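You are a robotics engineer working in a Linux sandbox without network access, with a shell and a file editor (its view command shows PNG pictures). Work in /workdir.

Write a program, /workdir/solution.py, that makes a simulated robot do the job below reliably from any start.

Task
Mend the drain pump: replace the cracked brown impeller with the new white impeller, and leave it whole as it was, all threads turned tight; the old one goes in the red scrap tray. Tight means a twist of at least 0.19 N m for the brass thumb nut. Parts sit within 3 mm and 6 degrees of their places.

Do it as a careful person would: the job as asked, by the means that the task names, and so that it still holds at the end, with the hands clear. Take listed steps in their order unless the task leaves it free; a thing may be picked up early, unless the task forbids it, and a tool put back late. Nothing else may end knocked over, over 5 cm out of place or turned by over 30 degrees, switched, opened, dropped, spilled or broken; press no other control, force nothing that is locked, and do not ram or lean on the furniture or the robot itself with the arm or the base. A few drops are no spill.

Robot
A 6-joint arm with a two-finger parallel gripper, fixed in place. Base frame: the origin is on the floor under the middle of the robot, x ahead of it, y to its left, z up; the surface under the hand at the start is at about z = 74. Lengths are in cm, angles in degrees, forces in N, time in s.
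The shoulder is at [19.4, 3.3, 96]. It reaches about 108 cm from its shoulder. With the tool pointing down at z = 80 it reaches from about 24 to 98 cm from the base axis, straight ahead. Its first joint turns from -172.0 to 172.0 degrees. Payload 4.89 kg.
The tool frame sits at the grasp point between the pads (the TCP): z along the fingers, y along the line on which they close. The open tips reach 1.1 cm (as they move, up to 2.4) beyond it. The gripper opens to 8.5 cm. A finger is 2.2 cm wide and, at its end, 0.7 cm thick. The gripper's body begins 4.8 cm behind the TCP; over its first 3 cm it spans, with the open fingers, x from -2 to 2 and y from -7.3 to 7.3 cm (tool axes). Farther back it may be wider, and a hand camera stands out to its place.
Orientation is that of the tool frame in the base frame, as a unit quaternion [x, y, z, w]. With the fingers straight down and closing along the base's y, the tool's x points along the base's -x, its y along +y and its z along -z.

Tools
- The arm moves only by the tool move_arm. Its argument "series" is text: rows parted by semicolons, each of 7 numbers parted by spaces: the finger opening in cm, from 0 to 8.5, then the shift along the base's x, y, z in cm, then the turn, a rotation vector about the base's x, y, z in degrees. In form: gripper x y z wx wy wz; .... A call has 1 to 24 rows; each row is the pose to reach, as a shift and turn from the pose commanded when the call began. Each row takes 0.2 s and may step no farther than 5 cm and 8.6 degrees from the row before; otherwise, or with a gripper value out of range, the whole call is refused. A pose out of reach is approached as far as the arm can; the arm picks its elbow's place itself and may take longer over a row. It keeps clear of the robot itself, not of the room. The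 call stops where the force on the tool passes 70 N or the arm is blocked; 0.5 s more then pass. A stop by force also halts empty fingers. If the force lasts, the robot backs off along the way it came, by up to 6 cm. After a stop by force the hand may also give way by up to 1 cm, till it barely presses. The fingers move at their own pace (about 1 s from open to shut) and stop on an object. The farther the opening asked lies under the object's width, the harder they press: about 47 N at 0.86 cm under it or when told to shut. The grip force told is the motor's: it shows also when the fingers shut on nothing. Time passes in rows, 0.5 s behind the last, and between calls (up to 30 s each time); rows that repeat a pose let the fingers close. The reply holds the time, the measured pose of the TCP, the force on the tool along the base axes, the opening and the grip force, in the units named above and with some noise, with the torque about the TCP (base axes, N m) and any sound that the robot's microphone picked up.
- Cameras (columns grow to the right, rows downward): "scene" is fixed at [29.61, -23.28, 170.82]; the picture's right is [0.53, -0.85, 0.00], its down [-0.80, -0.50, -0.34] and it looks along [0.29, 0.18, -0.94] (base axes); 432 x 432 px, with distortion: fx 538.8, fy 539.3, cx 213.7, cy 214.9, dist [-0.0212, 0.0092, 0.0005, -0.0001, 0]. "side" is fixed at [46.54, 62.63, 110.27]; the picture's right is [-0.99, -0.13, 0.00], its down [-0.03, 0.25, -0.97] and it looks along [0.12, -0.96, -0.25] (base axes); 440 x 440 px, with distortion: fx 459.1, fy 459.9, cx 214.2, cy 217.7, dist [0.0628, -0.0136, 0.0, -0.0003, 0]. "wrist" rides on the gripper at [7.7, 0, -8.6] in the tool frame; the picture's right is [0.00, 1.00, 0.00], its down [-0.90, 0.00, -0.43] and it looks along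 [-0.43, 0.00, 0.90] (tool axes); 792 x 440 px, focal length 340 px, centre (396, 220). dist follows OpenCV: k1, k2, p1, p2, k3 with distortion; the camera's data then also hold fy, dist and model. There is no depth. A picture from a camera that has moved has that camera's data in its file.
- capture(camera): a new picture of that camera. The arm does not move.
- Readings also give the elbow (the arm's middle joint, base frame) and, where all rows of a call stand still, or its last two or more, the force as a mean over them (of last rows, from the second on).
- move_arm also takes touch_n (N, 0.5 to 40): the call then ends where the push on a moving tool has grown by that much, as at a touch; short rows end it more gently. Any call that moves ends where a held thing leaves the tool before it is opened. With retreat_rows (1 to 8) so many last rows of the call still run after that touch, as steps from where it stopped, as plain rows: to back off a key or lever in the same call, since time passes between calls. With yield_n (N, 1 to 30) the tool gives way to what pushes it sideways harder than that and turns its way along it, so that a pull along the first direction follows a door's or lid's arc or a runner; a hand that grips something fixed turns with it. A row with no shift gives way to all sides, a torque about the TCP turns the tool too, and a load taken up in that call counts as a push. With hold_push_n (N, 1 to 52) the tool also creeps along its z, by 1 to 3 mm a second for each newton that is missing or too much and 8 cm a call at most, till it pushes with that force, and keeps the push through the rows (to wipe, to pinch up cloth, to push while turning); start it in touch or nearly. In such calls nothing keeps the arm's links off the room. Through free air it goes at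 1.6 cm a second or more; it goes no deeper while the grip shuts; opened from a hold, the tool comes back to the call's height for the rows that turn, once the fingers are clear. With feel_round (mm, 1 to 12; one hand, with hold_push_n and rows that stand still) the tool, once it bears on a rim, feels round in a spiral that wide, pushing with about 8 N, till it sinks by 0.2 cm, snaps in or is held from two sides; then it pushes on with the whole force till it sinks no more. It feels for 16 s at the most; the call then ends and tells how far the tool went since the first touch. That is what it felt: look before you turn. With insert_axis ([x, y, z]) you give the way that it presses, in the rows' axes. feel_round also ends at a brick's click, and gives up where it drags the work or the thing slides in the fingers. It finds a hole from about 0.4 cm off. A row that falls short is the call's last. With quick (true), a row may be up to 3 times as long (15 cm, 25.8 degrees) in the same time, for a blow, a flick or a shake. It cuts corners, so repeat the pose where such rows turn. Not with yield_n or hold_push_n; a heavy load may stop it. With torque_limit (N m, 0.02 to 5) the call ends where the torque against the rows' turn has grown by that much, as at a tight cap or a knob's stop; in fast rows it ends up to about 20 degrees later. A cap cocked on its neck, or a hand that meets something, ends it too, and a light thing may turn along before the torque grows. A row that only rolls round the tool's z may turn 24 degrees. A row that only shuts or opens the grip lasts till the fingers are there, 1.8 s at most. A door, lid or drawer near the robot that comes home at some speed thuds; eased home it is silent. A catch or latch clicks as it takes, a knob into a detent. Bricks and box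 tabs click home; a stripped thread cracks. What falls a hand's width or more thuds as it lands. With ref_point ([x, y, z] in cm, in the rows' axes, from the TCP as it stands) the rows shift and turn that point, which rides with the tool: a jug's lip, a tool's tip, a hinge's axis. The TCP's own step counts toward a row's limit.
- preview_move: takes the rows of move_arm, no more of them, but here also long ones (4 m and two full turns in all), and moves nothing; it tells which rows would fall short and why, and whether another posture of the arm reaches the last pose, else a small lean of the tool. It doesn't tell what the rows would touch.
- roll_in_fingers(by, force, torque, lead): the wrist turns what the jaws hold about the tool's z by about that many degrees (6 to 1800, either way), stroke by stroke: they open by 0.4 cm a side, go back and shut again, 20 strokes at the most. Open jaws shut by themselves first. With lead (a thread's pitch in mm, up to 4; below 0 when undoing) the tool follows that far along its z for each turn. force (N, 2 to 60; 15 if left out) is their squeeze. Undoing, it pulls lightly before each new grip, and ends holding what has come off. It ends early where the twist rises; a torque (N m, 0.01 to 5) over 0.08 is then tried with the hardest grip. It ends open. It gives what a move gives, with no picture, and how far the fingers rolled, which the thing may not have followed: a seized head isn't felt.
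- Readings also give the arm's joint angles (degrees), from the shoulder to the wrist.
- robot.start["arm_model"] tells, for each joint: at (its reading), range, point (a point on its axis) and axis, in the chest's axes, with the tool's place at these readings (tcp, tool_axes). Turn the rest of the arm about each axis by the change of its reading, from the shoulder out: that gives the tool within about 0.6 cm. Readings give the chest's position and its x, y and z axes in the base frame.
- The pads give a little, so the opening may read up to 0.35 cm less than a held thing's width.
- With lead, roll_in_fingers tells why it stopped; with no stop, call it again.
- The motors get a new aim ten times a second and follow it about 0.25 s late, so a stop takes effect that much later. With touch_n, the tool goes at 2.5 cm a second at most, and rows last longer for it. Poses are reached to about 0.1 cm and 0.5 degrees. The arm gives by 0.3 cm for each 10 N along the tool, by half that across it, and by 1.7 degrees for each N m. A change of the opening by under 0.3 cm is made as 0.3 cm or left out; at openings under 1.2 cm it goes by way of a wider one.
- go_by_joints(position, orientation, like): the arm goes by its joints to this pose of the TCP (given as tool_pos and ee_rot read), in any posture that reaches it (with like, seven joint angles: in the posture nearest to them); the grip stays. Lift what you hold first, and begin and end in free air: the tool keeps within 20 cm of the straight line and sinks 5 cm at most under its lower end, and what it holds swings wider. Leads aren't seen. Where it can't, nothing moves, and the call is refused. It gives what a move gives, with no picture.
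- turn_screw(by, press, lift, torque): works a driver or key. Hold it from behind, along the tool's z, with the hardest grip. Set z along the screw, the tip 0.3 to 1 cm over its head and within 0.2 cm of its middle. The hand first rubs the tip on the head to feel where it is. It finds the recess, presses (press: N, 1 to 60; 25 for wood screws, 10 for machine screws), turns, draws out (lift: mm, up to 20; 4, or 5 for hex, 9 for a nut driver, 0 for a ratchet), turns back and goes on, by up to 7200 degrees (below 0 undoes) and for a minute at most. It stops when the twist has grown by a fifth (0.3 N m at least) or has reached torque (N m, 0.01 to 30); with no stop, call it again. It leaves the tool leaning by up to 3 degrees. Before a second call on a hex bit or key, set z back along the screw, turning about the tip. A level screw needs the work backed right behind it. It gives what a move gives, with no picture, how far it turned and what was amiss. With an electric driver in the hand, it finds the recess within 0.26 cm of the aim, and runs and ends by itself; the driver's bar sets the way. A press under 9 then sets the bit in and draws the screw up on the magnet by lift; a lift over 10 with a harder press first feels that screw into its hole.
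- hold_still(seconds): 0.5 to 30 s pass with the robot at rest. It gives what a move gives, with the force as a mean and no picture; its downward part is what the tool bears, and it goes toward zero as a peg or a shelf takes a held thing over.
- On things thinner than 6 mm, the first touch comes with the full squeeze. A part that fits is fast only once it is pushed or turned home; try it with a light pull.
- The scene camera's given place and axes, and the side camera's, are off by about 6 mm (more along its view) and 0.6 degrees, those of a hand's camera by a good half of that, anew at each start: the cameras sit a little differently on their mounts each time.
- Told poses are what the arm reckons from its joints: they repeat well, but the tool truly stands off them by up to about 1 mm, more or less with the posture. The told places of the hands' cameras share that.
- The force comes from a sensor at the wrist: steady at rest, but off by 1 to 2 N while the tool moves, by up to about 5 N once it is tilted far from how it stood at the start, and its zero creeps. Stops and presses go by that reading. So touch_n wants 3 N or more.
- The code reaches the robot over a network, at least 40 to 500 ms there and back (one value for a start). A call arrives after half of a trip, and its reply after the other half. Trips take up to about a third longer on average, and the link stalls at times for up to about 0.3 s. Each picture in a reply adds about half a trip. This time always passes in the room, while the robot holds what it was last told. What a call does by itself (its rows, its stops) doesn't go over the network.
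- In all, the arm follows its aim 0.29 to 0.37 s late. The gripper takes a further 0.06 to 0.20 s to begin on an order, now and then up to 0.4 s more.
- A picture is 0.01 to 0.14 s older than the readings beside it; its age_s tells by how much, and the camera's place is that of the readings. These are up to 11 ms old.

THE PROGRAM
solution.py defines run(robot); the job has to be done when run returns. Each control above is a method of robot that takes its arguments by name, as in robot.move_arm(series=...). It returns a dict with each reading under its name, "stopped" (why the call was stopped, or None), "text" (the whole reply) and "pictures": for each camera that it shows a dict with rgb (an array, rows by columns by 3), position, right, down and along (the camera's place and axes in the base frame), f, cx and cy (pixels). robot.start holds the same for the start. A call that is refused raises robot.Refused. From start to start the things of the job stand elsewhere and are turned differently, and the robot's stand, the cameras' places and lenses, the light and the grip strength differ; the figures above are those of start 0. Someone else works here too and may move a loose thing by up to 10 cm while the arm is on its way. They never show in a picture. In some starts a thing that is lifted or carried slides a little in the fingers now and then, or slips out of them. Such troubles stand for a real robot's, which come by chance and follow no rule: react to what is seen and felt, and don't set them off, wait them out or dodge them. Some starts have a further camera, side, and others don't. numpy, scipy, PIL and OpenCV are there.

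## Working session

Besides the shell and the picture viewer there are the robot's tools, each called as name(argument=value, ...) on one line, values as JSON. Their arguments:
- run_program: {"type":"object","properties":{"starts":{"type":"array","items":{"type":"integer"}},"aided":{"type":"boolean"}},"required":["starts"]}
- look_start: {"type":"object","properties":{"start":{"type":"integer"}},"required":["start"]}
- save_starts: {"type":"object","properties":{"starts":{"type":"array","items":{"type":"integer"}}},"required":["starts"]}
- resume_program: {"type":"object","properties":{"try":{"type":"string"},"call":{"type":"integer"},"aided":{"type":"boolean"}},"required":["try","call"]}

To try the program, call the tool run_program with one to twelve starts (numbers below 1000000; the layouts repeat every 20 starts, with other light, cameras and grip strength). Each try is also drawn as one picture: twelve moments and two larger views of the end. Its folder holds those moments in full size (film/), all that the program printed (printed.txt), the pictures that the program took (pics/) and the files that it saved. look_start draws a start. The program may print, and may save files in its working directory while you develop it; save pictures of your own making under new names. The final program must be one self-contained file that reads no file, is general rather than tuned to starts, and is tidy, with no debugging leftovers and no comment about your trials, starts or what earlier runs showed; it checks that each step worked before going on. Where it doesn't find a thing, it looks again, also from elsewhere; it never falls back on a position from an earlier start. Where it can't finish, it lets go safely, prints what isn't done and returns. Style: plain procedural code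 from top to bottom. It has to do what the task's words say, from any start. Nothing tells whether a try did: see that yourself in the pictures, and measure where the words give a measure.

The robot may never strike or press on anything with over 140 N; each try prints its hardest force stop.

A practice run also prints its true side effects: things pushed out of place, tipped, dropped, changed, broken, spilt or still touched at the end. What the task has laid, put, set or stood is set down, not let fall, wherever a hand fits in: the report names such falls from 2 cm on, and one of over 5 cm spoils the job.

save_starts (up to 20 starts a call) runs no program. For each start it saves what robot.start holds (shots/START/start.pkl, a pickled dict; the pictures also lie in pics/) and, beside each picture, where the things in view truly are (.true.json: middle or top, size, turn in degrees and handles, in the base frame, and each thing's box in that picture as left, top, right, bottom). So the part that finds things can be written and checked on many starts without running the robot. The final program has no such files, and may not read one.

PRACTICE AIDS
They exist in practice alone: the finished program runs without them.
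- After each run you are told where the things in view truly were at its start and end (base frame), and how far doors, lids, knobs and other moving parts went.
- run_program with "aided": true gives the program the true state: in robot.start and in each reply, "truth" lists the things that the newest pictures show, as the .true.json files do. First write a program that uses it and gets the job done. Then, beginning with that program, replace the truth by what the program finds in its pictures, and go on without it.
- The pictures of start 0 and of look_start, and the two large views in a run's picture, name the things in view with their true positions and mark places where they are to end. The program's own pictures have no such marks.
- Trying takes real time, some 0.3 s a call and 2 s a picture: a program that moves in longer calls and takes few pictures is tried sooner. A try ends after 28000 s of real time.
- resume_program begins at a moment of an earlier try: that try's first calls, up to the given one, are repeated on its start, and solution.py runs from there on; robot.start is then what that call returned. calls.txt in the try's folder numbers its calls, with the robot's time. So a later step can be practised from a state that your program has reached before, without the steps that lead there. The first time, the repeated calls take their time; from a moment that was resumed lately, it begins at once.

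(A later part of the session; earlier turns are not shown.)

View /workdir/runs/024_start57/film.png

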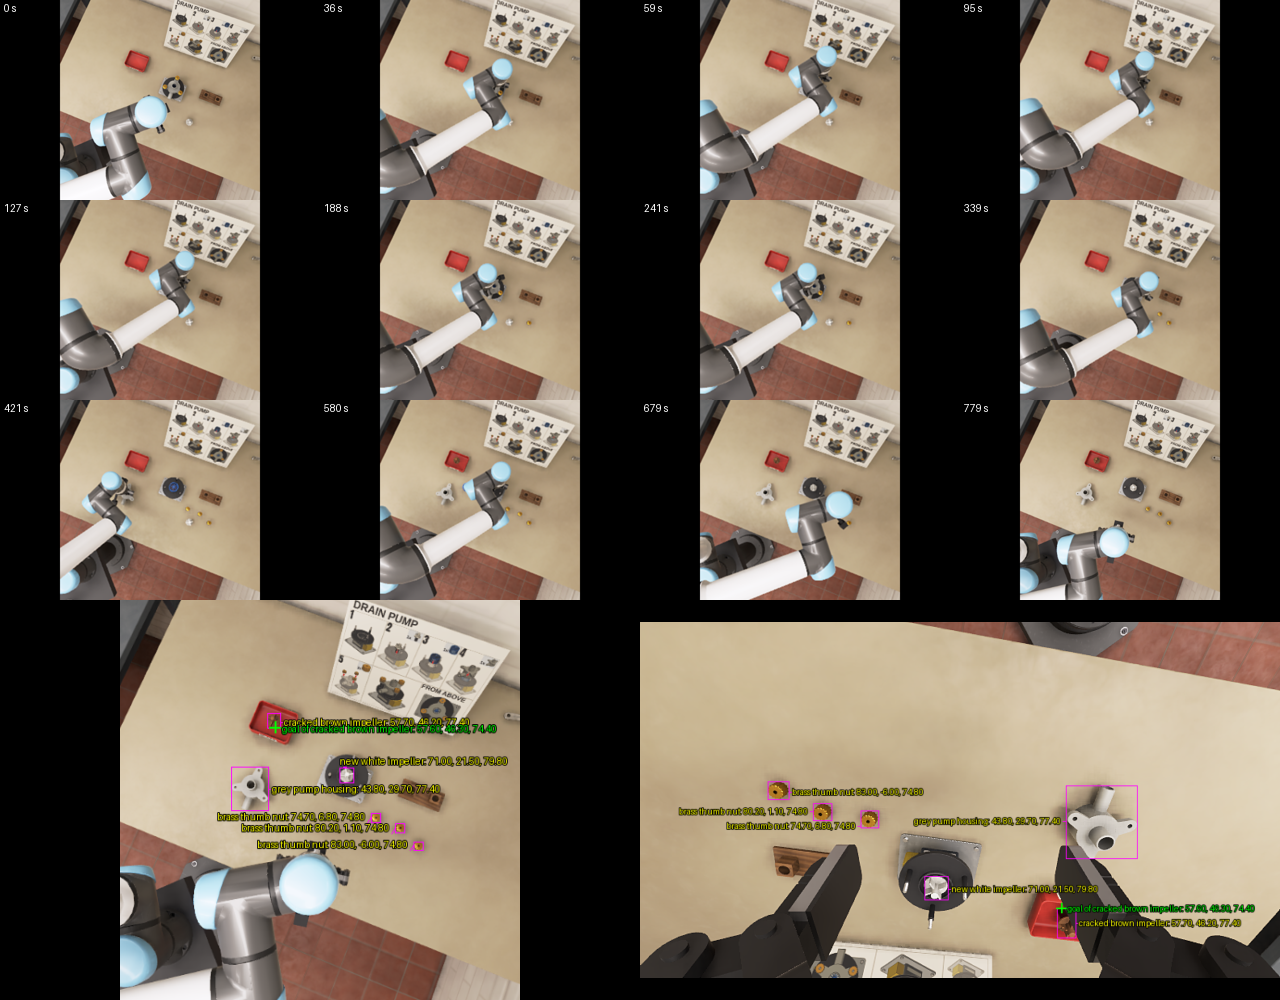

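View /workdir/runs/024_start54/film.png

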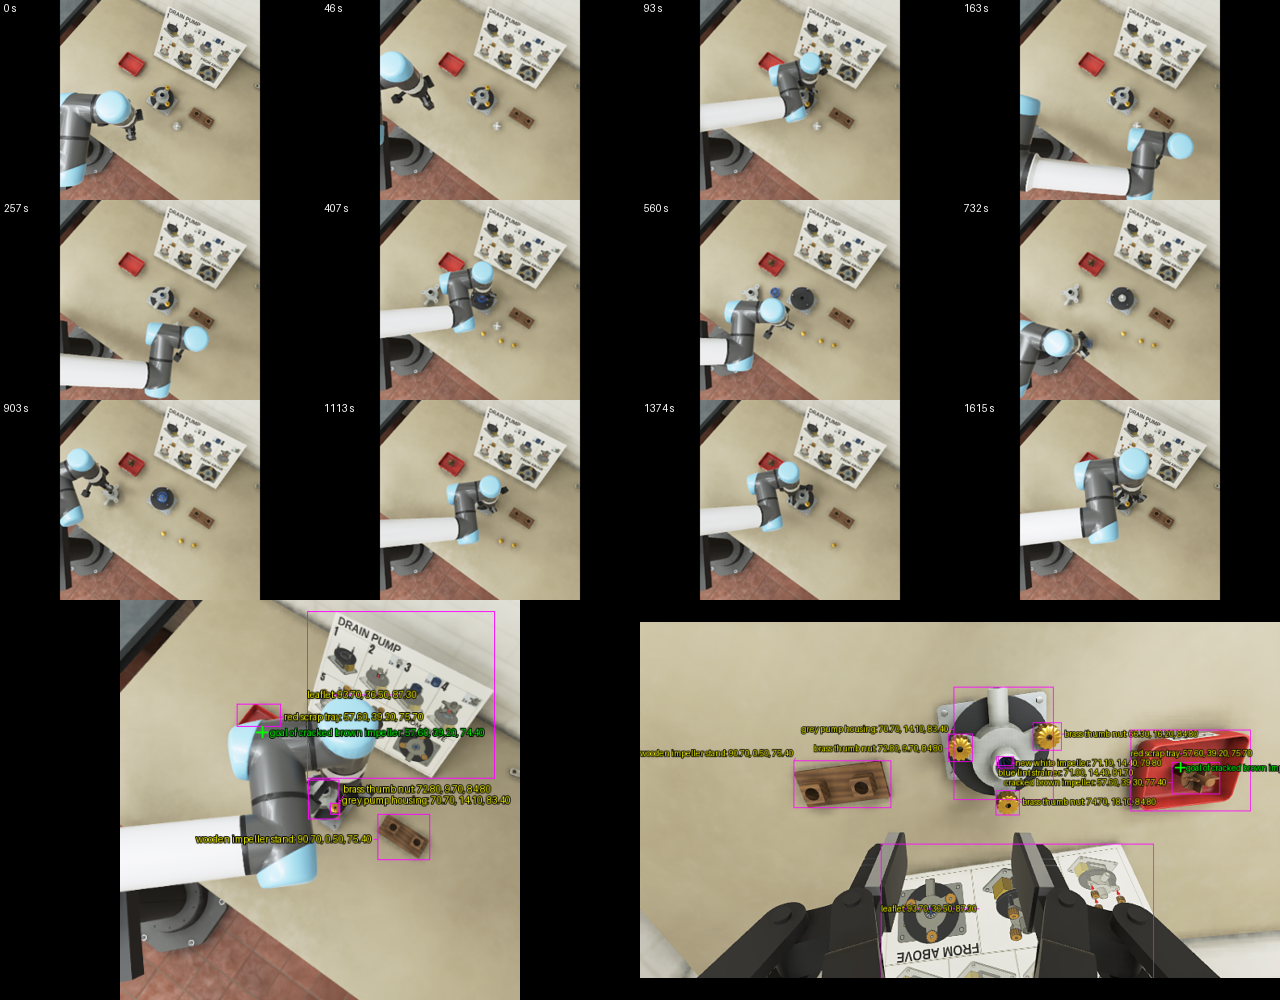

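```bash
cd /workdir; sed -n 80,520p solution.py
```

```text
    width=2.5, open=4.5, bite=0.9, grip=2.65)
STRAINER = dict(
    colour='blue', height=3.4, radius=2.65, round=True, fit=0.6,
    solids=[post(0, 3.4, 2.6, 'blue')],
    edges=np.vstack([ring(2.63, 3.45, 80), ring(2.33, 3.45, 80), ring(2.61, 0, 80)]),
    rests=[(90, 0)], sway=20, waist=(1.7, 5.2), spare=[],
    width=5.2, open=6.8, bite=0.2, grip=3.9)
HOUSING = dict(
    colour='white', height=SPOUT_TOP, radius=7.0, round=False, fit=0.5,
    solids=[post(0, EAR_TOP, 3.45, 'white'), post(EAR_TOP, SPOUT_TOP, 1.45, 'white'),
            rod([0, -3, 2], [0, -7.3, 2], 1.1, 'white')]
    + [post(3.4, EAR_TOP, 1.1, 'white', stud * share) for stud in STUDS for share in (0.75, 1)],
    edges=np.vstack([ring(1.175, SPOUT_TOP, 40, sign=1), ring(3.5, EAR_TOP, 50)]
                    + [ring(0.37, EAR_TOP, 24, stud, sign=1) for stud in STUDS]
                    + [ring(1.11, EAR_TOP, 24, stud, facing, 70)
                       for stud, facing in zip(STUDS, (90, 205, -25))]),
    rests=[(tilt, roll) for tilt in (84, 130) for roll in (-32, 90, 212)],
    sway=10, waist=(5.6, 3.0), spare=[],
    width=3.0, open=5.0, bite=1.5, grip=6.8)
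CLOSED_PUMP = dict(
    solids=HOUSING['solids'] + [post(3.3, NUT_TOP, 1.4, 'brass', stud) for stud in STUDS],
    edges=np.vstack([ring(1.175, 6.82, 40, sign=1), ring(1.45, 6.73, 40),
                     ring(6.37, -0.05, 120, sign=1)]
                    + [ring(0.305, NUT_TOP, 24, stud, sign=1) for stud in STUDS]))

S = {}  # what is known at present


def wrap(angle):
    return (angle + 180) % 360 - 180


def turned(yaw, tilt=0, roll=0):
    return Rot.from_euler('ZYZ', [yaw, tilt, roll], degrees=True).as_matrix()


def direction(vector):
    return np.degrees(np.arctan2(vector[1], vector[0]))


def tilt_of(pose):
    return np.degrees(np.arccos(np.clip(pose[1][2, 2], -1, 1)))


def placed(points, pose):
    return np.asarray(points, float) @ pose[1].T + pose[0]


def apart(a, b):
    return float(np.hypot(a[0] - b[0], a[1] - b[1]))


def middle_of(part, pose):
    return placed(part['height'] / 2 * UP, pose)


def end_for_end(part, pose):
    return placed(part['height'] * UP, pose), pose[1] @ turned(0, 180)


def resting(part, level, x, y, yaw, tilt=0, roll=0):
    """The pose of a part that rests on a level with its middle over x, y."""
    axes = turned(yaw, tilt, roll)
    lowest = min((solid['rims'] @ axes[2]).min() for solid in part['solids'])
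    middle = axes[:, 2] * part['height'] / 2
    return np.array([x - middle[0], y - middle[1], level - lowest]), axes


# ---------------------------------------------------------------- seeing

def eye(view, mount=None):
    """Axes and place of a view's camera, corrected for how it sits on its mount."""
    mount = S['mount'] if mount is None else mount
    twist = cv2.Rodrigues(np.radians(mount[3:]))[0]
    return twist @ view['axes'], view['place'] + mount[:3] @ view['axes']


def project(view, points, mount=None):
    axes, place = eye(view, mount)
    q = (np.asarray(points, float) - place) @ axes.T
    return q[..., :2] / np.maximum(q[..., 2:], 0.5) * view['f'] + view['centre']


def on_level(view, pixels, z):
    axes, place = eye(view)
    flat = (np.asarray(pixels, float) - view['centre']) / view['f']
    rays = flat @ axes[:2] + axes[2]
    return place + rays * (z - place[2]) / np.minimum(rays[..., 2:], -0.05)


def sample(image, pixels):
    pixels = pixels.astype(np.float32)
    return cv2.remap(image, pixels[..., 0], pixels[..., 1], cv2.INTER_LINEAR)


def outlines(mask):
    return cv2.findContours(mask.astype(np.uint8), cv2.RETR_EXTERNAL, cv2.CHAIN_APPROX_NONE)[0]


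def fill_hull(image, pixels, value):
    hull = cv2.convexHull(np.round(np.clip(pixels, -3000, 3000) * 16).astype(np.int32))
    cv2.fillConvexPoly(image, hull, value, cv2.LINE_8, 4)


def filled(mask):
    """The mask with each of its patches made convex."""
    out = np.zeros(mask.shape, np.uint8)
    for outline in outlines(cv2.morphologyEx(mask.astype(np.uint8), cv2.MORPH_CLOSE, None)):
        fill_hull(out, outline, 1)
    return out


def colours(rgb):
    """Masks of the colours that matter, judged against the table around each pixel."""
    logs = np.log(cv2.GaussianBlur(rgb, (0, 0), 0.9) + 4)
    tone = np.dstack([logs[..., 1], logs[..., 0] - logs[..., 1], logs[..., 2] - logs[..., 1]])
    coarse = tone[4::8, 4::8]
    beige = (coarse[..., 0] > 4.2) & (coarse[..., 1] < 0.3) & (abs(coarse[..., 2] + 0.3) < 0.25)
    usual = np.median(coarse[beige] if beige.any() else coarse.reshape(-1, 3), axis=0)
    table = np.zeros_like(coarse) + usual
    for _ in range(3):
        like = (beige & (abs(coarse - table)[..., 1:].max(axis=2) < 0.05)).astype(np.float32)
        weight = cv2.GaussianBlur(like, (0, 0), 6)[..., None]
        table = (cv2.GaussianBlur(coarse * like[..., None], (0, 0), 6) + 0.01 * usual) / (weight + 0.01)
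    light, red, blue = cv2.split(tone - cv2.resize(table, tone.shape[1::-1]))
    cool = blue - 0.6 * red
    brass = (blue < -0.3) & (blue < -2.0 * red)
    grey = (cool > 0.08) & (cool < 0.5)
    dark = (light < np.where(grey, -0.4, -0.9)) & (blue > 0.03) & (light + 2 * red < -0.4)
    return dict(brass=filled(brass), blue=filled(cool > 0.55), white=grey & (light > -0.6),
                dark=dark, red=(red > 0.55) & (blue > -0.25),
                brown=(red > 0.15) & (red < 0.55) & (blue < -0.06) & ~brass,
                table=(cool < 0.08) & (cool > -0.16) & (light > -0.9))


def finger_reach(gap):
    """How far the finger tips stand out beyond the TCP."""
    return 2.37 - 1.27 * (gap / 8.5) ** 2.6


def make_view(picture, reading=None):
    """A picture made ready for measuring; with a reading, the fingers are masked out."""
    rgb = picture['rgb'].astype(np.float32)
    view = dict(axes=np.array([picture['right'], picture['down'], picture['along']]),
                place=np.array(picture['position']), f=picture['f'],
                centre=np.array([picture['cx'], picture['cy']]),
                smooth=cv2.GaussianBlur(rgb, (0, 0), 0.6), clear=np.ones(rgb.shape[:2], np.uint8))
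    if reading:
        half, tip = reading['finger_gap'] / 2, finger_reach(reading['finger_gap'])
        tool = np.array(reading['tool_pos']), Rot.from_quat(reading['ee_rot']).as_matrix()
        finger = np.array([[x * wide, y, z] for x in (-1, 1) for wide, y, z in (
            (1.15, half, tip), (1.15, half + 0.9, tip), (1.2, half, -6), (1.5, half + 3.2, -4.5))])
        for side in (1, -1):
            fill_hull(view['clear'], project(view, placed(finger * [1, side, 1], tool)), 0)
    for name, mask in colours(rgb).items():
        view[name] = mask.astype(np.float32) * view['clear']
    return view


def overlap(view, part, pose):
    """How well the part's silhouette covers its colour in the picture, from 0 to 1.
    On the table, a silhouette counts for less without table around it."""
    place = eye(view)[1]
    rims = placed([solid['rims'] for solid in part['solids']], pose)
    pixels = project(view, rims)
    band = int(min(view['f'] / np.linalg.norm(pose[0] - place), 30)) + 1
    low = np.floor(pixels.min(axis=(0, 1))).astype(int) - band
    high = np.ceil(pixels.max(axis=(0, 1))).astype(int) + band
    size = np.array(view['clear'].shape[::-1])
    if (low < -2 * band).any() or (high > size + 2 * band).any():
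        return 0.0
    low, high = np.maximum(low, 0), np.minimum(high, size)
    crop = np.s_[low[1]:high[1], low[0]:high[0]]
    labels = np.zeros((high - low)[::-1], np.uint8)
    names = sorted({solid['colour'] for solid in part['solids']})
    for k in np.argsort(-np.linalg.norm(rims.mean(axis=1) - place, axis=1)):
        fill_hull(labels, pixels[k] - low, 1 + names.index(part['solids'][k]['colour']))
    inside = labels > 0
    around = (cv2.dilate(labels, np.ones((2 * band + 1,) * 2, np.uint8)) > 0) & ~inside
    matched = sum(view[name][crop][labels == k + 1].sum() for k, name in enumerate(names))
    area = inside.sum() - 0.6 * (view['clear'][crop][inside] == 0).sum()
    on_table = rims[..., 2].min() < S['table'] + 0.2
    spill = sum(view[name][crop][around].sum() for name in (names if on_table else [part['colour']]))
    ground = sum(view[name][crop][around].sum() for name in ('table', 'red'))
    ground /= view['clear'][crop][around].sum() + 1
    return float(matched / (area + spill + 1) * (min(1, 0.4 + ground) if on_table else 1))


def climb(score, start, steps, halvings):
    """Pattern search for the highest score; entries with a step of zero stay."""
    best, steps = np.array(start, float), np.array(steps, float)
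    top = score(best)
    for _ in range(halvings):
        for _ in range(8):
            before = top
            for move in np.vstack([np.diag(steps), -np.diag(steps)]):
                if move.any() and (value := score(best + move)) > top:
                    best, top = best + move, value
            if top == before:
                break
        steps /= 2
    return top, best


def match(view, part, spot):
    """The overlap and the pose on the table near a spot that explains the picture best."""
    level = S['table']

    def score(x):
        return overlap(view, part, resting(part, level, *x))

    def best_of(starts, keep, steps):
        starts = sorted(starts, key=score, reverse=True)[:keep]
        return max((climb(score, start, steps, 4) for start in starts), key=lambda fit: fit[0])

    x, y = spot[:2]
    yaws = [0] if part['round'] else range(0, 360, 15)
    for _ in range(2):
        top, best = best_of([(x, y, yaw, 0, 0) for yaw in yaws], 3,
                            [0.6, 0.6, 0 if part['round'] else 8, 0, 0])
        x, y = best[:2]
    pose = resting(part, level, *best)
    if top > 0.7:
        fitted, share = fit_edges(view, part, pose)
        if share > part['fit']:
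            return top, fitted
    if top > 0.3:
        starts = [(*([x, y] - back * turned(yaw)[:2, 0]), yaw, *rest)
                  for yaw in range(0, 360, 30) for back in (0, 1.3) for rest in part['rests']]
        other, lying = best_of(starts, 5, [0.6, 0.6, 15, 0, 0])
        if other > top:
            return other, resting(part, level, *lying)
    return top, pose


def match_on_pump(views, part):
    """The overlap and the pose, however high or tilted, in which the part shows on top of the pump."""
    ticks = np.arange(-9, 9.1, 0.5)
    cells = S['pump'][0] + np.stack(np.meshgrid(ticks, ticks, ticks[:25] + 9), axis=-1)
    votes = np.prod([sample(view[part['colour']], project(view, cells).reshape(len(ticks), -1, 2))
                     for view in views], axis=0).reshape(cells.shape[:3])
    lump = cells.reshape(-1, 3)[gaussian_filter(votes, min(part['radius'], 3), mode='constant').argmax()]
    pivot = np.mean([solid['rims'] for solid in part['solids'] if solid['colour'] == part['colour']], axis=(0, 1))

    def pose_of(x):
        axes = cv2.Rodrigues(np.radians(x[3:]))[0]
        return lump + x[:3] - axes @ pivot, axes

    def score(x):
        return np.mean([overlap(view, part, pose_of(x)) for view in views])

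    starts = [np.r_[0, 0, 0, Rot.from_matrix(turned(yaw, tilt, roll - yaw)).as_rotvec(degrees=True)]
              for yaw in range(0, 360, 45) for tilt in (15, 55, 90, 130)
              for roll in ([0] if part['round'] else range(0, 360, 30))]
    top, best = max((climb(score, start, [0.6, 0.6, 1.2, 16, 16, 16], 4)
                     for start in sorted(starts, key=score, reverse=True)[:6]), key=lambda fit: fit[0])
    return top, pose_of(best)


def spots_of(view, part, middle):
    """Places on the table around a middle where a patch of the part's colour and size shows."""
    ticks = np.arange(-36, 36.1, 0.25)
    x, y = np.meshgrid(middle[0] + ticks, middle[1] + ticks)
    grid = np.dstack([x, y, np.full_like(x, S['table'] + 0.55 * part['height'])])
    flat = sample(view[part['colour']], project(view, grid))
    size = 4 * min(part['radius'], 4.5)
    lump = cv2.GaussianBlur(flat, (0, 0), 0.55 * size) - cv2.GaussianBlur(flat, (0, 0), 1.4 * size)
    peaks = (lump > 0.22) & (lump == cv2.dilate(lump, np.ones((11, 11), np.uint8)))
    return grid[peaks][np.argsort(-lump[peaks])][:8]


def edge_hits(view, part, pose, reach):
    """The picture's edges within reach (pixels) of the part's visible edge points.
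    Returns these points, where they were found, the normals and how many were sought."""
    edges = part['edges']
    rays = (eye(view)[1] - pose[0]) @ pose[1] - edges[:, :3]
    rays /= np.linalg.norm(rays, axis=1, keepdims=True)
    probes = edges[:, :3] + np.linspace(0.15, 8, 60)[:, None, None] * rays
    seen = np.ones(len(edges), bool)
    for solid in part['solids']:
        along = (probes - solid['start']) @ solid['axis']
        across = ((probes - solid['start']) ** 2).sum(axis=2) - along ** 2
        seen &= ~((along > 0.03) & (along < solid['length'] - 0.03)
                  & (across < (solid['radius'] - 0.03) ** 2)).any(axis=0)
    pixels = project(view, placed(edges[:, :3], pose))
    seen &= sample(cv2.erode(view['clear'], np.ones((5, 5), np.uint8)), pixels[None])[0] > 0
    edges, pixels = edges[seen], pixels[seen]
    if not len(edges):
        return edges[:, :3], pixels, pixels, 1
    outward, tangent = (project(view, placed(edges[:, :3] + 0.01 * edges[:, k:k + 3], pose)) - pixels
                        for k in (3, 6))
    normals = tangent[:, ::-1] * [1, -1] / np.linalg.norm(tangent, axis=1, keepdims=True)
    normals *= np.sign((outward * normals).sum(axis=1, keepdims=True))
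    steps = np.arange(-reach - 0.75, reach + 0.8, 0.25)
    profile = sample(view['smooth'], pixels[:, None] + steps[:, None] * normals[:, None])
    change, steps = profile[:, 6:] - profile[:, :-6], steps[3:-3]
    light = change.mean(axis=2)
    strength = np.hypot(np.where(light * edges[:, 9:] < 0, 0, light),
                        np.linalg.norm(change - light[..., None], axis=2))
    peak = (strength * (1 - 0.4 * (steps / reach) ** 2)).argmax(axis=1)
    top = strength[np.arange(len(peak)), peak]
    weights = np.maximum(strength - 0.7 * top[:, None], 0) * (abs(steps - steps[peak, None]) < 1.3)
    found = pixels + (weights @ steps / (weights.sum(axis=1) + 1e-9))[:, None] * normals
    good = (top > 5) & (peak > 0) & (peak < len(steps) - 1)
    return edges[good, :3], found[good], normals[good], len(edges)


def fit_edges(view, part, pose, tilt=0.0, rise=0.0):
    """Refine a nearly upright pose; tilt and rise tell how far these may be off, too.
    Also returns the share of the part's edges that fit."""
    slack = np.array([1, 1, rise, tilt, tilt, 0 if part['round'] else 10])
    pivot = pose[1][:, 2] * part['height'] / 2

    def moved(x):
        twist = cv2.Rodrigues(np.radians(x[3:] * slack[3:]))[0]
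        return pose[0] + x[:3] * slack[:3] + pivot - twist @ pivot, twist @ pose[1]

    def misses(x):
        return ((project(view, placed(points, moved(x))) - found) * normals).sum(axis=1)

    x = np.zeros(6)
    for reach in (4, 3, 2, 1.5):
        points, found, normals, sought = edge_hits(view, part, moved(x), reach)
        if len(points) < 12:
            return pose, 0.0
        x = least_squares(lambda x: np.r_[misses(x), 0.5 * x], x, loss='cauchy', f_scale=reach / 4).x
    return moved(x), float((abs(misses(x)) < 0.7).sum() / sought)


def spokes_on_top(view, pose):
    """True if the standing strainer's spokes show at its upper end, as they should."""
    def spokes(z):
        circles = placed([ring(radius, z, 96)[:, :3] for radius in (1.0, 1.4, 1.8, 2.1)], pose)
        shades = sample(view['smooth'], project(view, circles)) @ [-1, 0, 1]
        return abs(np.fft.rfft(shades.mean(axis=0))[12])

    return spokes(STRAINER['height']) >= spokes(0)


def tray_corners(view):
    """The corners of the red tray, or None unless the whole tray shows."""
    for outline in sorted(outlines(view['red']), key=cv2.contourArea, reverse=True)[:4]:
        rim = on_level(view, outline[:, 0], S['table'] + TRAY_RIM - 1)[:, :2]
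        box = cv2.minAreaRect(rim.astype(np.float32))
        if 9 < min(box[1]) < 12.5 and 12 < max(box[1]) < 16:
            return cv2.boxPoints(box)
    return None


def brass_patches(view):
    """Pixel middles of the brass patches that are about as large as a nut on the pump."""
    patches = []
    for outline in outlines(view['brass']):
        if len(outline) > 12:
            flat = on_level(view, outline[:, 0], S['table'] + DECK + EAR_TOP)[:, :2]
            if 2.5 < cv2.contourArea(flat.astype(np.float32)) < 13:
                moments = cv2.moments(outline)
                patches.append(np.array([moments['m10'], moments['m01']]) / moments['m00'])
    return np.array(patches).reshape(-1, 2)


def pump_guesses(view):
    """Pump poses that put the studs on three brass patches, best first."""
    nuts = on_level(view, brass_patches(view), S['table'] + DECK + EAR_TOP + 0.8) @ [1, 1j, 0]
    studs = STUDS @ [1, 1j, 0]
    shape = studs - studs.mean()
    guesses = []
    for three in map(np.array, permutations(nuts, 3)):
        similar = np.vdot(shape, three - three.mean()) / np.vdot(shape, shape)
        miss = abs(three - three.mean() - similar * shape).max() + 2 * abs(abs(similar) - 1)
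        if miss < 0.8:
            middle = three.mean() - similar * studs.mean()
            guesses.append((miss, [middle.real, middle.imag, np.angle(similar, deg=True)]))
    return [guess for _, guess in sorted(guesses)]


def calibrate(views, guess):
    """Fit the wrist camera's mount and the pump's pose to several views of the closed pump.
    Returns the share of the pump's edges that fit."""
    def pump(x):
        return np.array([x[6], x[7], S['table'] + DECK]), turned(x[8])

    def misses(x):
        return np.concatenate([((project(view, placed(points, pump(x)), x[:6]) - found) * normals).sum(axis=1)
                               for view, points, found, normals, _ in hits])

    def solve(x, scale):
        return least_squares(lambda x: np.r_[misses(x), 0.3 * x[:6]], x, loss='cauchy', f_scale=scale).x

    x = np.r_[S['mount'], guess]
    hits = []
    for view in views:
        patches = brass_patches(view)
        for nut in STUDS + (EAR_TOP + 0.8) * UP:
            gaps = np.linalg.norm(patches - project(view, placed(nut, pump(x))), axis=1)
            if (gaps < 50).any():
                hits.append((view, [nut, nut], patches[gaps.argmin()], np.eye(2), 2))
    if len(hits) < 2 * len(views):
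        return 0.0
    x = solve(solve(x, 20), 2)
    for reach in (3, 2, 1.5, 1.5):
        S['mount'] = x[:6]
        hits = [(view, *edge_hits(view, CLOSED_PUMP, pump(x), reach)) for view in views]
        x = solve(x, 0.4)
    S['mount'], S['pump'] = x[:6], pump(x)
    return float((abs(misses(x)) < 0.7).sum() / sum(hit[-1] for hit in hits))


# ---------------------------------------------------------------- moving

def here():
    return np.array(S['now']['tool_pos'], float)


def wrist_angle():
    return S['now']['joint angles'][-1]


def aim(heading, lean=0):
    """The tool's orientation; with a lean its fingers point along the heading."""
    return Rot.from_euler('ZY', [heading, 180 - lean], degrees=True)


def bearing(place):
    """The heading at a place for which the last joint is in the middle of its range."""
    return direction(place[:2] - BASE) - np.degrees(np.arcsin(13.3 / max(apart(place, BASE), 15)))


def heading_now():
    about = S['now']['joint angles'][0] - wrist_angle()
    closing = Rot.from_quat(S['now']['ee_rot']).apply([0, 1, 0])
    return about + wrap(direction(closing) - 90 - about)


def lean_now():
    fingers = Rot.from_quat(S['now']['ee_rot']).apply(UP) @ turned(heading_now())
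    return np.degrees(np.arctan2(fingers[0], -fingers[2]))


def send(rows, **options):
    """Run rows of move_arm. True if the call was stopped."""
```

```bash
cd /workdir; sed -n 520,960p solution.py
```

```text
    """Run rows of move_arm. True if the call was stopped."""
    series = '; '.join(' '.join(f'{value:.3f}' for value in row) for row in rows)
    S['now'] = S['robot'].move_arm(series=series, **options)
    S['opening'] = rows[-1][0]
    return bool(S['now']['stopped'])


def grip(opening):
    send([[opening, 0, 0, 0, 0, 0, 0]])


def wait(seconds):
    send([[S['opening'], 0, 0, 0, 0, 0, 0]] * round(seconds / 0.2))


def spin(angle, rise=0.0, opening=None, pace=23.5, **options):
    """Turn the upright tool about its axis, anticlockwise, after setting the fingers."""
    rows = [] if opening in (None, S['opening']) else [[opening, 0, 0, 0, 0, 0, 0]]
    count = int(np.clip(np.ceil(abs(angle) / pace), 1, 23))
    rows += [[S['opening'] if opening is None else opening, 0, 0, rise * share, 0, 0, angle * share]
             for share in np.arange(1, count + 1) / count]
    return send(rows, **options)


def go(target, heading=None, lean=None, opening=None, step=4.0, **options):
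    """Move the TCP to a target, curving round the robot. True if the move was stopped."""
    target = np.array(target, float)
    opening = S['opening'] if opening is None else opening
    lean = lean_now() if lean is None else lean
    lean = 0 if abs(lean) < 3 else lean
    heading = heading_now() if heading is None else heading
    heading = bearing(target) + np.clip(wrap(heading - bearing(target)), -172, 172)
    turn = heading - heading_now()
    if abs(turn) > 56 + 2 * np.linalg.norm(target - here()) and abs(lean) + abs(lean_now()) < 1:
        if spin(np.clip(turn, wrist_angle() - 170, wrist_angle() + 170)):
            return True
    first, last = (np.array([apart(place, BASE), direction(place[:2] - BASE), place[2], angle])
                   for place, angle in ((here(), heading_now()), (target, heading)))
    stance = Rot.from_euler('z', -first[3], degrees=True) * Rot.from_quat(S['now']['ee_rot'])
    tipping = (aim(0, lean) * stance.inv()).as_rotvec(degrees=True)
    change = last - first
    length = np.linalg.norm([change[0], np.radians(change[1]) * max(first[0], last[0]), change[2]])
    count = int(np.ceil(max(length / step, np.hypot(np.linalg.norm(tipping), change[3]) / 8, 1)))

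    def waypoint(k):
        radius, around, z, angle = first + change * k / count
        return (np.r_[BASE, z] + radius * turned(around)[:, 0], Rot.from_euler('z', angle, degrees=True)
                * Rot.from_rotvec(tipping * k / count, degrees=True) * stance)

    for begin in range(0, count, 24):
        origin, attitude = waypoint(begin)
        poses = [waypoint(k + 1) for k in range(begin, min(count, begin + 24))]
        if send([[opening, *(place - origin), *(axes * attitude.inv()).as_rotvec(degrees=True)]
                 for place, axes in poses], **options):
            return True
    return False


def settle(target, heading):
    """Bring the upright tool exactly to a pose close by."""
    for _ in range(6):
        miss = target - here()
        askew = (aim(heading) * Rot.from_quat(S['now']['ee_rot']).inv()).magnitude()
        if np.linalg.norm(miss * [1, 1, 0.4]) < 0.045 and np.degrees(askew) < 0.3:
            return
        go(here() + miss * np.where(abs(miss) > 0.12, 1, 0.5), heading, 0)


def rise_to(z, step=4.0):
    return here()[2] < z - 0.3 and go([*here()[:2], z], step=step)


def travel(target, heading, lean=0, opening=None, over=15.0):
    """Go up, across at a height over the table that clears the pump, and down to a target."""
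    z = max(S['table'] + over + finger_reach(S['opening']), target[2])
    if apart(here(), target) < 1 and abs(wrap(heading - heading_now())) + abs(lean - lean_now()) < 5:
        z = max(here()[2], target[2])
    return (rise_to(z, 2.5) or go([*target[:2], z], heading, lean, opening)
            or z > target[2] + 0.1 and go(target, heading, lean, step=0.5, touch_n=20))


def feel_down(depth, force=4):
    """Lower the tool slowly until it touches. True if it was stopped within the depth."""
    return go(here() - depth * UP, step=0.2, touch_n=force)


def look():
    return make_view(S['robot'].capture(camera='wrist')['pictures']['wrist'], S['now'])


def within(place, radius):
    """The place, or the nearest one that the arm reaches with ease up to that radius."""
    out = np.array(place[:2]) - BASE
    return BASE + out * np.clip(np.linalg.norm(out), 32, radius) / np.linalg.norm(out)


def look_over(place, swing=0):
    """A view from high above a place."""
    target = np.r_[within(place, 77), S['table'] + HIGH]
    if travel(target, direction(place[:2] - BASE) + swing, opening=None if S['held'] else 8.5):
        wait(1)
    return look()


# ---------------------------------------------------------------- room to work

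def beside_pump(x, y, z=0.0):
    return placed([x, y, z], S['pump'])


def usual_heading():
    """The heading that keeps the camera on the pump's outlet side."""
    return direction(S['pump'][1][:, 1])


def map_table(views):
    """Points on top of all that isn't seen to be bare table."""
    x, y = np.meshgrid(np.arange(-50, 51), np.arange(-40, 36))
    cells = placed(np.dstack([x, y, np.full(x.shape, -DECK)]), S['pump'])
    heights = np.where(np.hypot(x, y) < 12, DECK - 0.6, HIGH - 4)
    for view in views:
        pixels = project(view, cells)
        heights[(sample(view['red'] + view['brown'], pixels) > 0.99) & (heights > 0)] = TRAY_RIM
        heights[sample(view['table'], pixels) > 0.99] = 0
    heights[np.hypot(x, y) < 7] = DECK - 0.6
    studs = placed(STUDS + STUD_TOP * UP, S['pump'])
    S['fixed'] = np.vstack([studs, (cells + heights[..., None] * UP)[heights > 0]])


def obstacles(thing):
    """Points on top of everything but this thing."""
    return np.vstack([S['fixed']] + [placed(solid['rims'][::2], other['pose'])
                                     for other in S['things'] if other is not thing and other['pose']
                                     for solid in other['part']['solids']])


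def awkwardness(tcp, heading, lean, opening, around):
    """A cost for a pose of the hand that is close to the points around, or hard to reach."""
    half, tip = opening / 2, finger_reach(opening)
    hand = [[x, side * y, z] for side in (-1, 1) for x in (-1.2, 1.2)
            for y, z in ((half + 0.8, tip), (half + 2, -1.5), (half + 3.2, -4.5))]
    hand += [[x, y, -7] for x in (6, 10) for y in (-2.5, 2.5)]
    hand = np.vstack([hand] + [ring(4 - z / 20, z, 6)[:, :3] for z in (-8, -14, -20, -26)])
    hand = placed(hand, (tcp, aim(heading, lean).as_matrix()))
    gaps = np.hypot(hand[:, None, 0] - around[:, 0], hand[:, None, 1] - around[:, 1])
    gaps[around[:, 2] < hand[:, 2:] - 0.7] = np.inf
    wrist = tcp - 25 * aim(heading, lean).apply(UP)
    hard = not 28 < apart(wrist, BASE) < REACH or abs(wrap(heading - bearing(tcp))) > 160
    return float((np.maximum(3 - gaps.min(axis=1), 0) ** 2).sum() + 1000 * hard)


def free_spot(thing, wish):
    """The place for a thing on the bare table that is nearest to a wish beside the pump."""
    x, y = np.meshgrid(np.arange(-34, 35), np.arange(-24, 9))
    spots = placed(np.dstack([x, y, np.full(x.shape, -DECK)]), S['pump']).reshape(-1, 3)
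    room = KDTree(obstacles(thing)[:, :2]).query(spots[:, :2])[0]
    radii = np.linalg.norm(spots[:, :2] - BASE, axis=1)
    cost = (np.linalg.norm(spots - beside_pump(*wish, -DECK), axis=1)
            + 20 * np.maximum(thing['part']['radius'] + 4.5 - room, 0) + 1000 * (abs(radii - 58) > 22))
    return np.r_[spots[cost.argmin(), :2], S['table']]


# ---------------------------------------------------------------- finding

def find_pump():
    """Find the pump, learn how the wrist camera sits and how high the table is, and map the table."""
    scene = S['robot'].start['pictures'].get('scene')
    lookouts = [guess[:2] for guess in pump_guesses(make_view(scene))[:1]] if scene else []
    lookouts += [BASE + 58 * turned(angle)[:2, 0] for angle in (15, 55, -25, 90, -65, 35, -5)]
    for lookout in lookouts:
        S['mount'] = np.zeros(6)
        for guess in pump_guesses(look_over(lookout))[:1]:
            views = [look_over(guess, swing) for swing in (60, 0)]
            if any(calibrate(views, closer) > 0.6 for closer in pump_guesses(views[1])[:1]):
                return measure_pump(views)
    raise RuntimeError('the pump is nowhere to be seen')


def measure_pump(views):
    """Refine the pump's pose from close views all round it, and feel how high its top is."""
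    heading = usual_heading()
    for swing, ahead, z in ((110, 3, 13), (60, 7, 20), (-60, -3, 20), (-110, 3, 13), (0, 3, 13)):
        go(S['pump'][0] + ahead * turned(heading + swing)[:, 0] + z * UP, heading + swing)
        wait(0.2)
        views.append(look())
    calibrate(views, [*S['pump'][0][:2], heading - 90])
    go(beside_pump(0, 0, SPOUT_TOP + 5), heading, opening=1.5)
    wait(0.6)
    if not feel_down(6):
        raise RuntimeError('the top of the pump is not where it is seen')
    S['table'] = here()[2] - finger_reach(1.5) - SPOUT_TOP - DECK
    if calibrate(views, [*S['pump'][0][:2], heading - 90]) < 0.7:
        raise RuntimeError('the pump cannot be measured')
    map_table(views + [look_over(beside_pump(x, -17)) for x in (16, -16)])


def without_twins(view, thing):
    """The view with the other things of this kind masked out."""
    part = thing['part']
    for other in S['things']:
        if other is not thing and other['part'] is part:
            hull = np.vstack([ring(part['radius'] + 0.15, z, 16)[:, :3] for z in (0, part['height'])])
            for name in ('clear', part['colour']):
                fill_hull(view[name], project(view, placed(hull, other['pose'])), 0)
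    return view


def seen_on_table(thing, lookout, swing, least):
    """True if the thing shows on the table from a lookout, and from another side with at least that overlap."""
    part, view = thing['part'], without_twins(look_over(lookout, swing), thing)
    fits = [match(view, part, spot) for spot in spots_of(view, part, here())]
    middles = [middle_of(part, pose) for score, pose in fits if score > min(least, 0.6)]
    for middle in sorted(middles, key=lambda middle: apart(middle, lookout))[:3]:
        for side in (40, -40):
            score, pose = match(without_twins(look_over(middle, swing + side), thing), part, middle)
            if score > least and apart(middle_of(part, pose), middle) < 1.5:
                if not thing['pose']:
                    S['fixed'] = S['fixed'][np.hypot(*(S['fixed'] - middle).T[:2]) > part['radius'] + 1.5]
                under_deck = apart(middle, S['pump'][0]) < 7.5
                thing.update(pose=pose, level=S['table'] + FOOT_TOP * under_deck, overlap=score)
                return True
    return False


def seen_on_pump(thing):
    """True if the thing has come to rest on top of the pump, or half under its deck."""
    views = [without_twins(look_over(S['pump'][0], swing), thing) for swing in (75, -75, 0)]
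    score, pose = match_on_pump(views, thing['part'])
    on_deck = middle_of(thing['part'], pose)[2] > S['table'] + DECK - 1
    if score < (0.6 if on_deck else 0.77):
        return False
    lowest = min(placed(solid['rims'], pose)[:, 2].min() for solid in thing['part']['solids'])
    thing.update(pose=pose, level=max(lowest, S['table'] + (DECK if on_deck else FOOT_TOP)))
    return True


def search(thing):
    """Look for a thing around its last place, on the pump, and from place after place over the table."""
    lookouts = [beside_pump(x, y) for x, y in ((8, -12), (8, 4), (20, 14), (-4, 14), (-22, 4),
                                               (-18, -16), (24, -16), (0, -26))]
    for swing, least in ((0, 0.77), (100, 0.7), (-100, 0.65), (50, 0.56)):
        if thing['pose'] and (seen_on_table(thing, thing['pose'][0], swing, least) or seen_on_pump(thing)):
            return
        if any(seen_on_table(thing, lookout, swing, least) for lookout in lookouts):
            return
    raise RuntimeError(f"the {thing['name']} is nowhere to be seen")


def best_heading(thing, place, headings):
    """Of these headings, the one that leaves the hand most room around a part standing at a place."""
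    part, around = thing['part'], obstacles(thing)
    if apart(place, S['pump'][0]) < 1:
        return usual_heading()
    return min(headings, key=lambda heading: abs(wrap(heading - headings[0])) / 100
               + awkwardness(place + part['grip'] * UP, heading, 0, part['open'], around))


def grip_heading(thing):
    """The heading in which to take an upright thing."""
    place, axes = thing['pose']
    if thing['part']['round']:
        return best_heading(thing, place, usual_heading() + np.arange(0, 360, 15))
    return best_heading(thing, place, direction(axes[:, 1]) + np.array([0, 30, -30, 60, -60, 90, -90]))


def ready_to_take(thing):
    """True if a thing stands upright, where the hand can get at it from above."""
    return tilt_of(thing['pose']) < 10 and apart(thing['pose'][0], BASE) < REACH and len(thing['failed']) < 2


def study(thing):
    """Look at a thing from close above its last place. True if it is there."""
    part, pose = thing['part'], thing['pose']
    middle = middle_of(part, pose)
    heading = grip_heading(thing) if ready_to_take(thing) else direction(middle[:2] - BASE)
    z = max(thing['level'] + part['grip'] + 7, S['table'] + 17.5)
    travel(np.r_[within(middle, REACH - 1), z], heading, opening=part['open'] if ready_to_take(thing) else 8.5)
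    view = without_twins(look(), thing)
    fitted, share = fit_edges(view, part, pose)
    if (tilt_of(pose) > 3 or share < part['fit'] or apart(fitted[0], pose[0]) > 0.3
            or overlap(view, part, fitted) < (0.45 if part['round'] else 0.78)):
        score, fitted = match(view, part, middle)
        if score < min(0.65, thing['overlap'] - 0.07) or thing['level'] > S['table']:
            return False
    if part is STRAINER and tilt_of(fitted) < 10:
        reverse = not spokes_on_top(view, fitted)
    else:
        reverse = (part is NUT or part is STRAINER) and fitted[1][:, 2] @ pose[1][:, 2] < -0.5
    thing['pose'] = end_for_end(part, fitted) if reverse else fitted
    return True


# ---------------------------------------------------------------- taking and putting

def holding():
    """True if the fingers press on something."""
    return S['now']['gripper_force'] > 3 and S['now']['finger_gap'] > 0.5


def squeeze(thing, width, slack=0.35):
    """Shut the fingers on a thing, no harder than it needs. True if they hold it at about that width."""
    grip(max(width - thing['part']['bite'], 0))
    while S['now']['gripper_force'] < 12 and S['opening'] > max(width - slack - 0.3, 0):
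        grip(max(S['opening'] - 0.3, 0))
    S['held'] = thing if holding() and abs(S['now']['finger_gap'] - width) < slack else None
    return bool(S['held'])


def let_go(opening, back=3.0):
    """Open the fingers and draw them back along their length."""
    grip(opening)
    S['held'] = None
    go(here() - back * aim(heading_now(), lean_now()).apply(UP), step=2)


def still_held(stopped):
    """After a move: True if it ran its course with the thing in the fingers."""
    if stopped or not holding():
        wait(1.4)
    if not holding():
        print(f"The {S['held']['name']} has slipped out of the fingers.")
        S['held'] = None
    return bool(S['held']) and not stopped


def take(thing):
    """Grip an upright thing from above, making sure on the way down that it stays put."""
    part, heading = thing['part'], grip_heading(thing)
    for over in (4.5, 4.5, 0):
        target = thing['pose'][0] + (part['grip'] + over) * UP
        stopped = over and here()[2] > target[2] + 0.5 and go([*target[:2], here()[2]], heading, 0, part['open'])
        stopped = stopped or go(target, heading, 0, step=0.5, touch_n=8)
        if stopped and thing['level'] == S['table']:
            thing['failed'].append((part['grip'], part['width'], heading, 0, 0))
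        fitted, share = fit_edges(look(), part, thing['pose'])
        if stopped or share < 0.7 * part['fit'] or apart(fitted[0], thing['pose'][0]) > 0.25:
            let_go(part['open'], 4.5 - over + 1)
            return False
        thing['pose'] = fitted
    if part is NUT and share < 0.88:  # the hole in its underside is countersunk
        thing['pose'] = end_for_end(part, fitted)
        let_go(part['open'])
        return False
    settle(thing['pose'][0] + part['grip'] * UP, heading)
    if not squeeze(thing, part['width']):
        let_go(part['open'])
        return False
    thing.update(turn=direction(thing['pose'][1][:, 0]) - heading, failed=[])
    return True


def fingers_on(point, width, heading, lean, depth):
    """The TCP for which the finger tips, shut to a width, reach by a depth beyond a point."""
    return point - (finger_reach(width) - depth) * aim(heading, lean).apply(UP)


def plan_turn(thing):
    """How to take a thing that lies: the hold (height, width, heading, lean, depth), and the lean in
    which to put it down. That turns it upright, or on its side if it is upside down, if there is room."""
    part, pose, around = thing['part'], thing['pose'], obstacles(thing)
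    tilt, foot = tilt_of(pose), direction(-pose[1][:, 2])
    wanted = 0 if tilt < part['sway'] else tilt if tilt < 110 else tilt - 90
    lying = 25 < tilt < 155
    ways = [(*part['waist'], heading, 1) for heading in range(0, 360, 15)]
    if lying:
        ways = [(*part['waist'], foot, 1), (*part['waist'], foot + 180, -1)]
        ways += [(height, width, foot + swing + side, 0)
                 for height, width, swing in part['spare'] for side in (0, 180)]
    plans = []
    for height, width, heading, way in ways:
        point = placed(height * UP, pose)
        for lean in range(-42, 29, 7) if way else (-7, 0, 7):
            floor = thing['level'] + 0.25 + 1.1 * abs(np.sin(np.radians(lean)))
            depth = min(1.1, (point[2] - floor) / np.cos(np.radians(lean)))
            final = np.clip(lean - way * wanted, -58, 30)
            short = wanted - abs(final - lean)
            turns = short < part['sway'] and tilt > 25
            tcp = fingers_on(point, width, heading, lean, depth)
            cost = awkwardness(tcp, heading, lean, width + 2.2, around) + 0.04 * abs(lean)
            cost += 20 * max((0.8 if lying else 0.1) - depth, 0) + (0.1 * short if turns else 6)
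            for hold in thing['failed']:
                cost += 6 * (width == hold[1]) * (1 + (abs(wrap(heading - hold[2])) + abs(lean - hold[3]) < 25))
            plans.append((cost, (height, width, heading, lean, depth), final if turns else lean))
    return min(plans)[1:]


def take_lying(thing, height, width, heading, lean, depth):
    """Grip a thing however it lies, and lift it a little. True if it is held."""
    part, pose = thing['part'], thing['pose']
    tcp = fingers_on(placed(height * UP, pose), width, heading, lean, depth)
    back = -5 * aim(heading, lean).apply(UP)
    if travel(tcp + back, heading, lean, width + 2.2, over=20):
        return False
    view = without_twins(look(), thing)
    score, shift = climb(lambda x: overlap(view, part, (pose[0] + x, pose[1])), np.zeros(3), [0.3, 0.3, 0], 3)
    if score < 0.45 or np.linalg.norm(shift) > 1.5:
        return False
    go(tcp + shift + back, heading, lean)
    go(tcp + shift, heading, lean, step=0.5, touch_n=6)
    if np.linalg.norm(here() - tcp - shift) < depth + 0.5 and squeeze(thing, width, 1.5):
        if not go(here() + 1.5 * UP, step=0.5, touch_n=15) and holding():
            return True
    let_go(width + 2.2, 5)
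    return False


def make_room(thing):
    """Move away what stands on the table right next to a thing."""
    for other in S['things']:
        if other is not thing and other['level'] == S['table'] and ready_to_take(other):
            gap = apart(other['pose'][0], middle_of(thing['part'], thing['pose']))
            if gap < other['part']['radius'] + thing['part']['radius'] + 3:
                fetch(other)
                park(other)


def stand_up(thing):
    """Take a thing that lies, or is out of place or reach, and put it down turned where there is room."""
    part, pose, around = thing['part'], thing['pose'], obstacles(thing)
    hold, final = plan_turn(thing)
    if not take_lying(thing, *hold):
        thing['failed'].append(hold)
        return make_room(thing)
    thing['failed'].clear()
    if S['table'] < thing['level'] < S['table'] + DECK - 1:  # draw it out from under the deck
        go(here() + 4 * turned(direction(here() - S['pump'][0]))[:, 0], step=0.5, touch_n=15)
    height, width, heading, lean, depth = hold
    axis = (aim(heading, lean).inv()).apply(pose[1][:, 2])
    sites = [(spot, bearing(spot) + swing, DECK + SPOUT_TOP + 1)
             for spot in [free_spot(thing, wish) for wish in BENCHES] for swing in (90, -90, 70, -70, 110, -110)]
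    if final != lean and thing['level'] == S['table']:
        sites.insert(0, (np.r_[placed(height * UP, pose)[:2], S['table']], heading, 2))
    options = []
    for spot, heading, over in sites:
        up = aim(heading, final).apply(axis)
        left = resting(part, S['table'], *spot[:2], direction(up), np.degrees(np.arccos(np.clip(up[2], -1, 1))))
        tcp = fingers_on(np.r_[spot[:2], placed(height * UP, left)[2]], width, heading, final, depth)
        cost = awkwardness(tcp, heading, final, width + 2.2, around) + 0.02 * len(options)
        cost += awkwardness(tcp, direction(-up), 21, width + 2.2, around) if tilt_of(left) > 30 else 0
        options.append((cost, spot, heading, over, tcp, left))
    _, spot, heading, over, tcp, left = min(options, key=lambda option: option[0])
```

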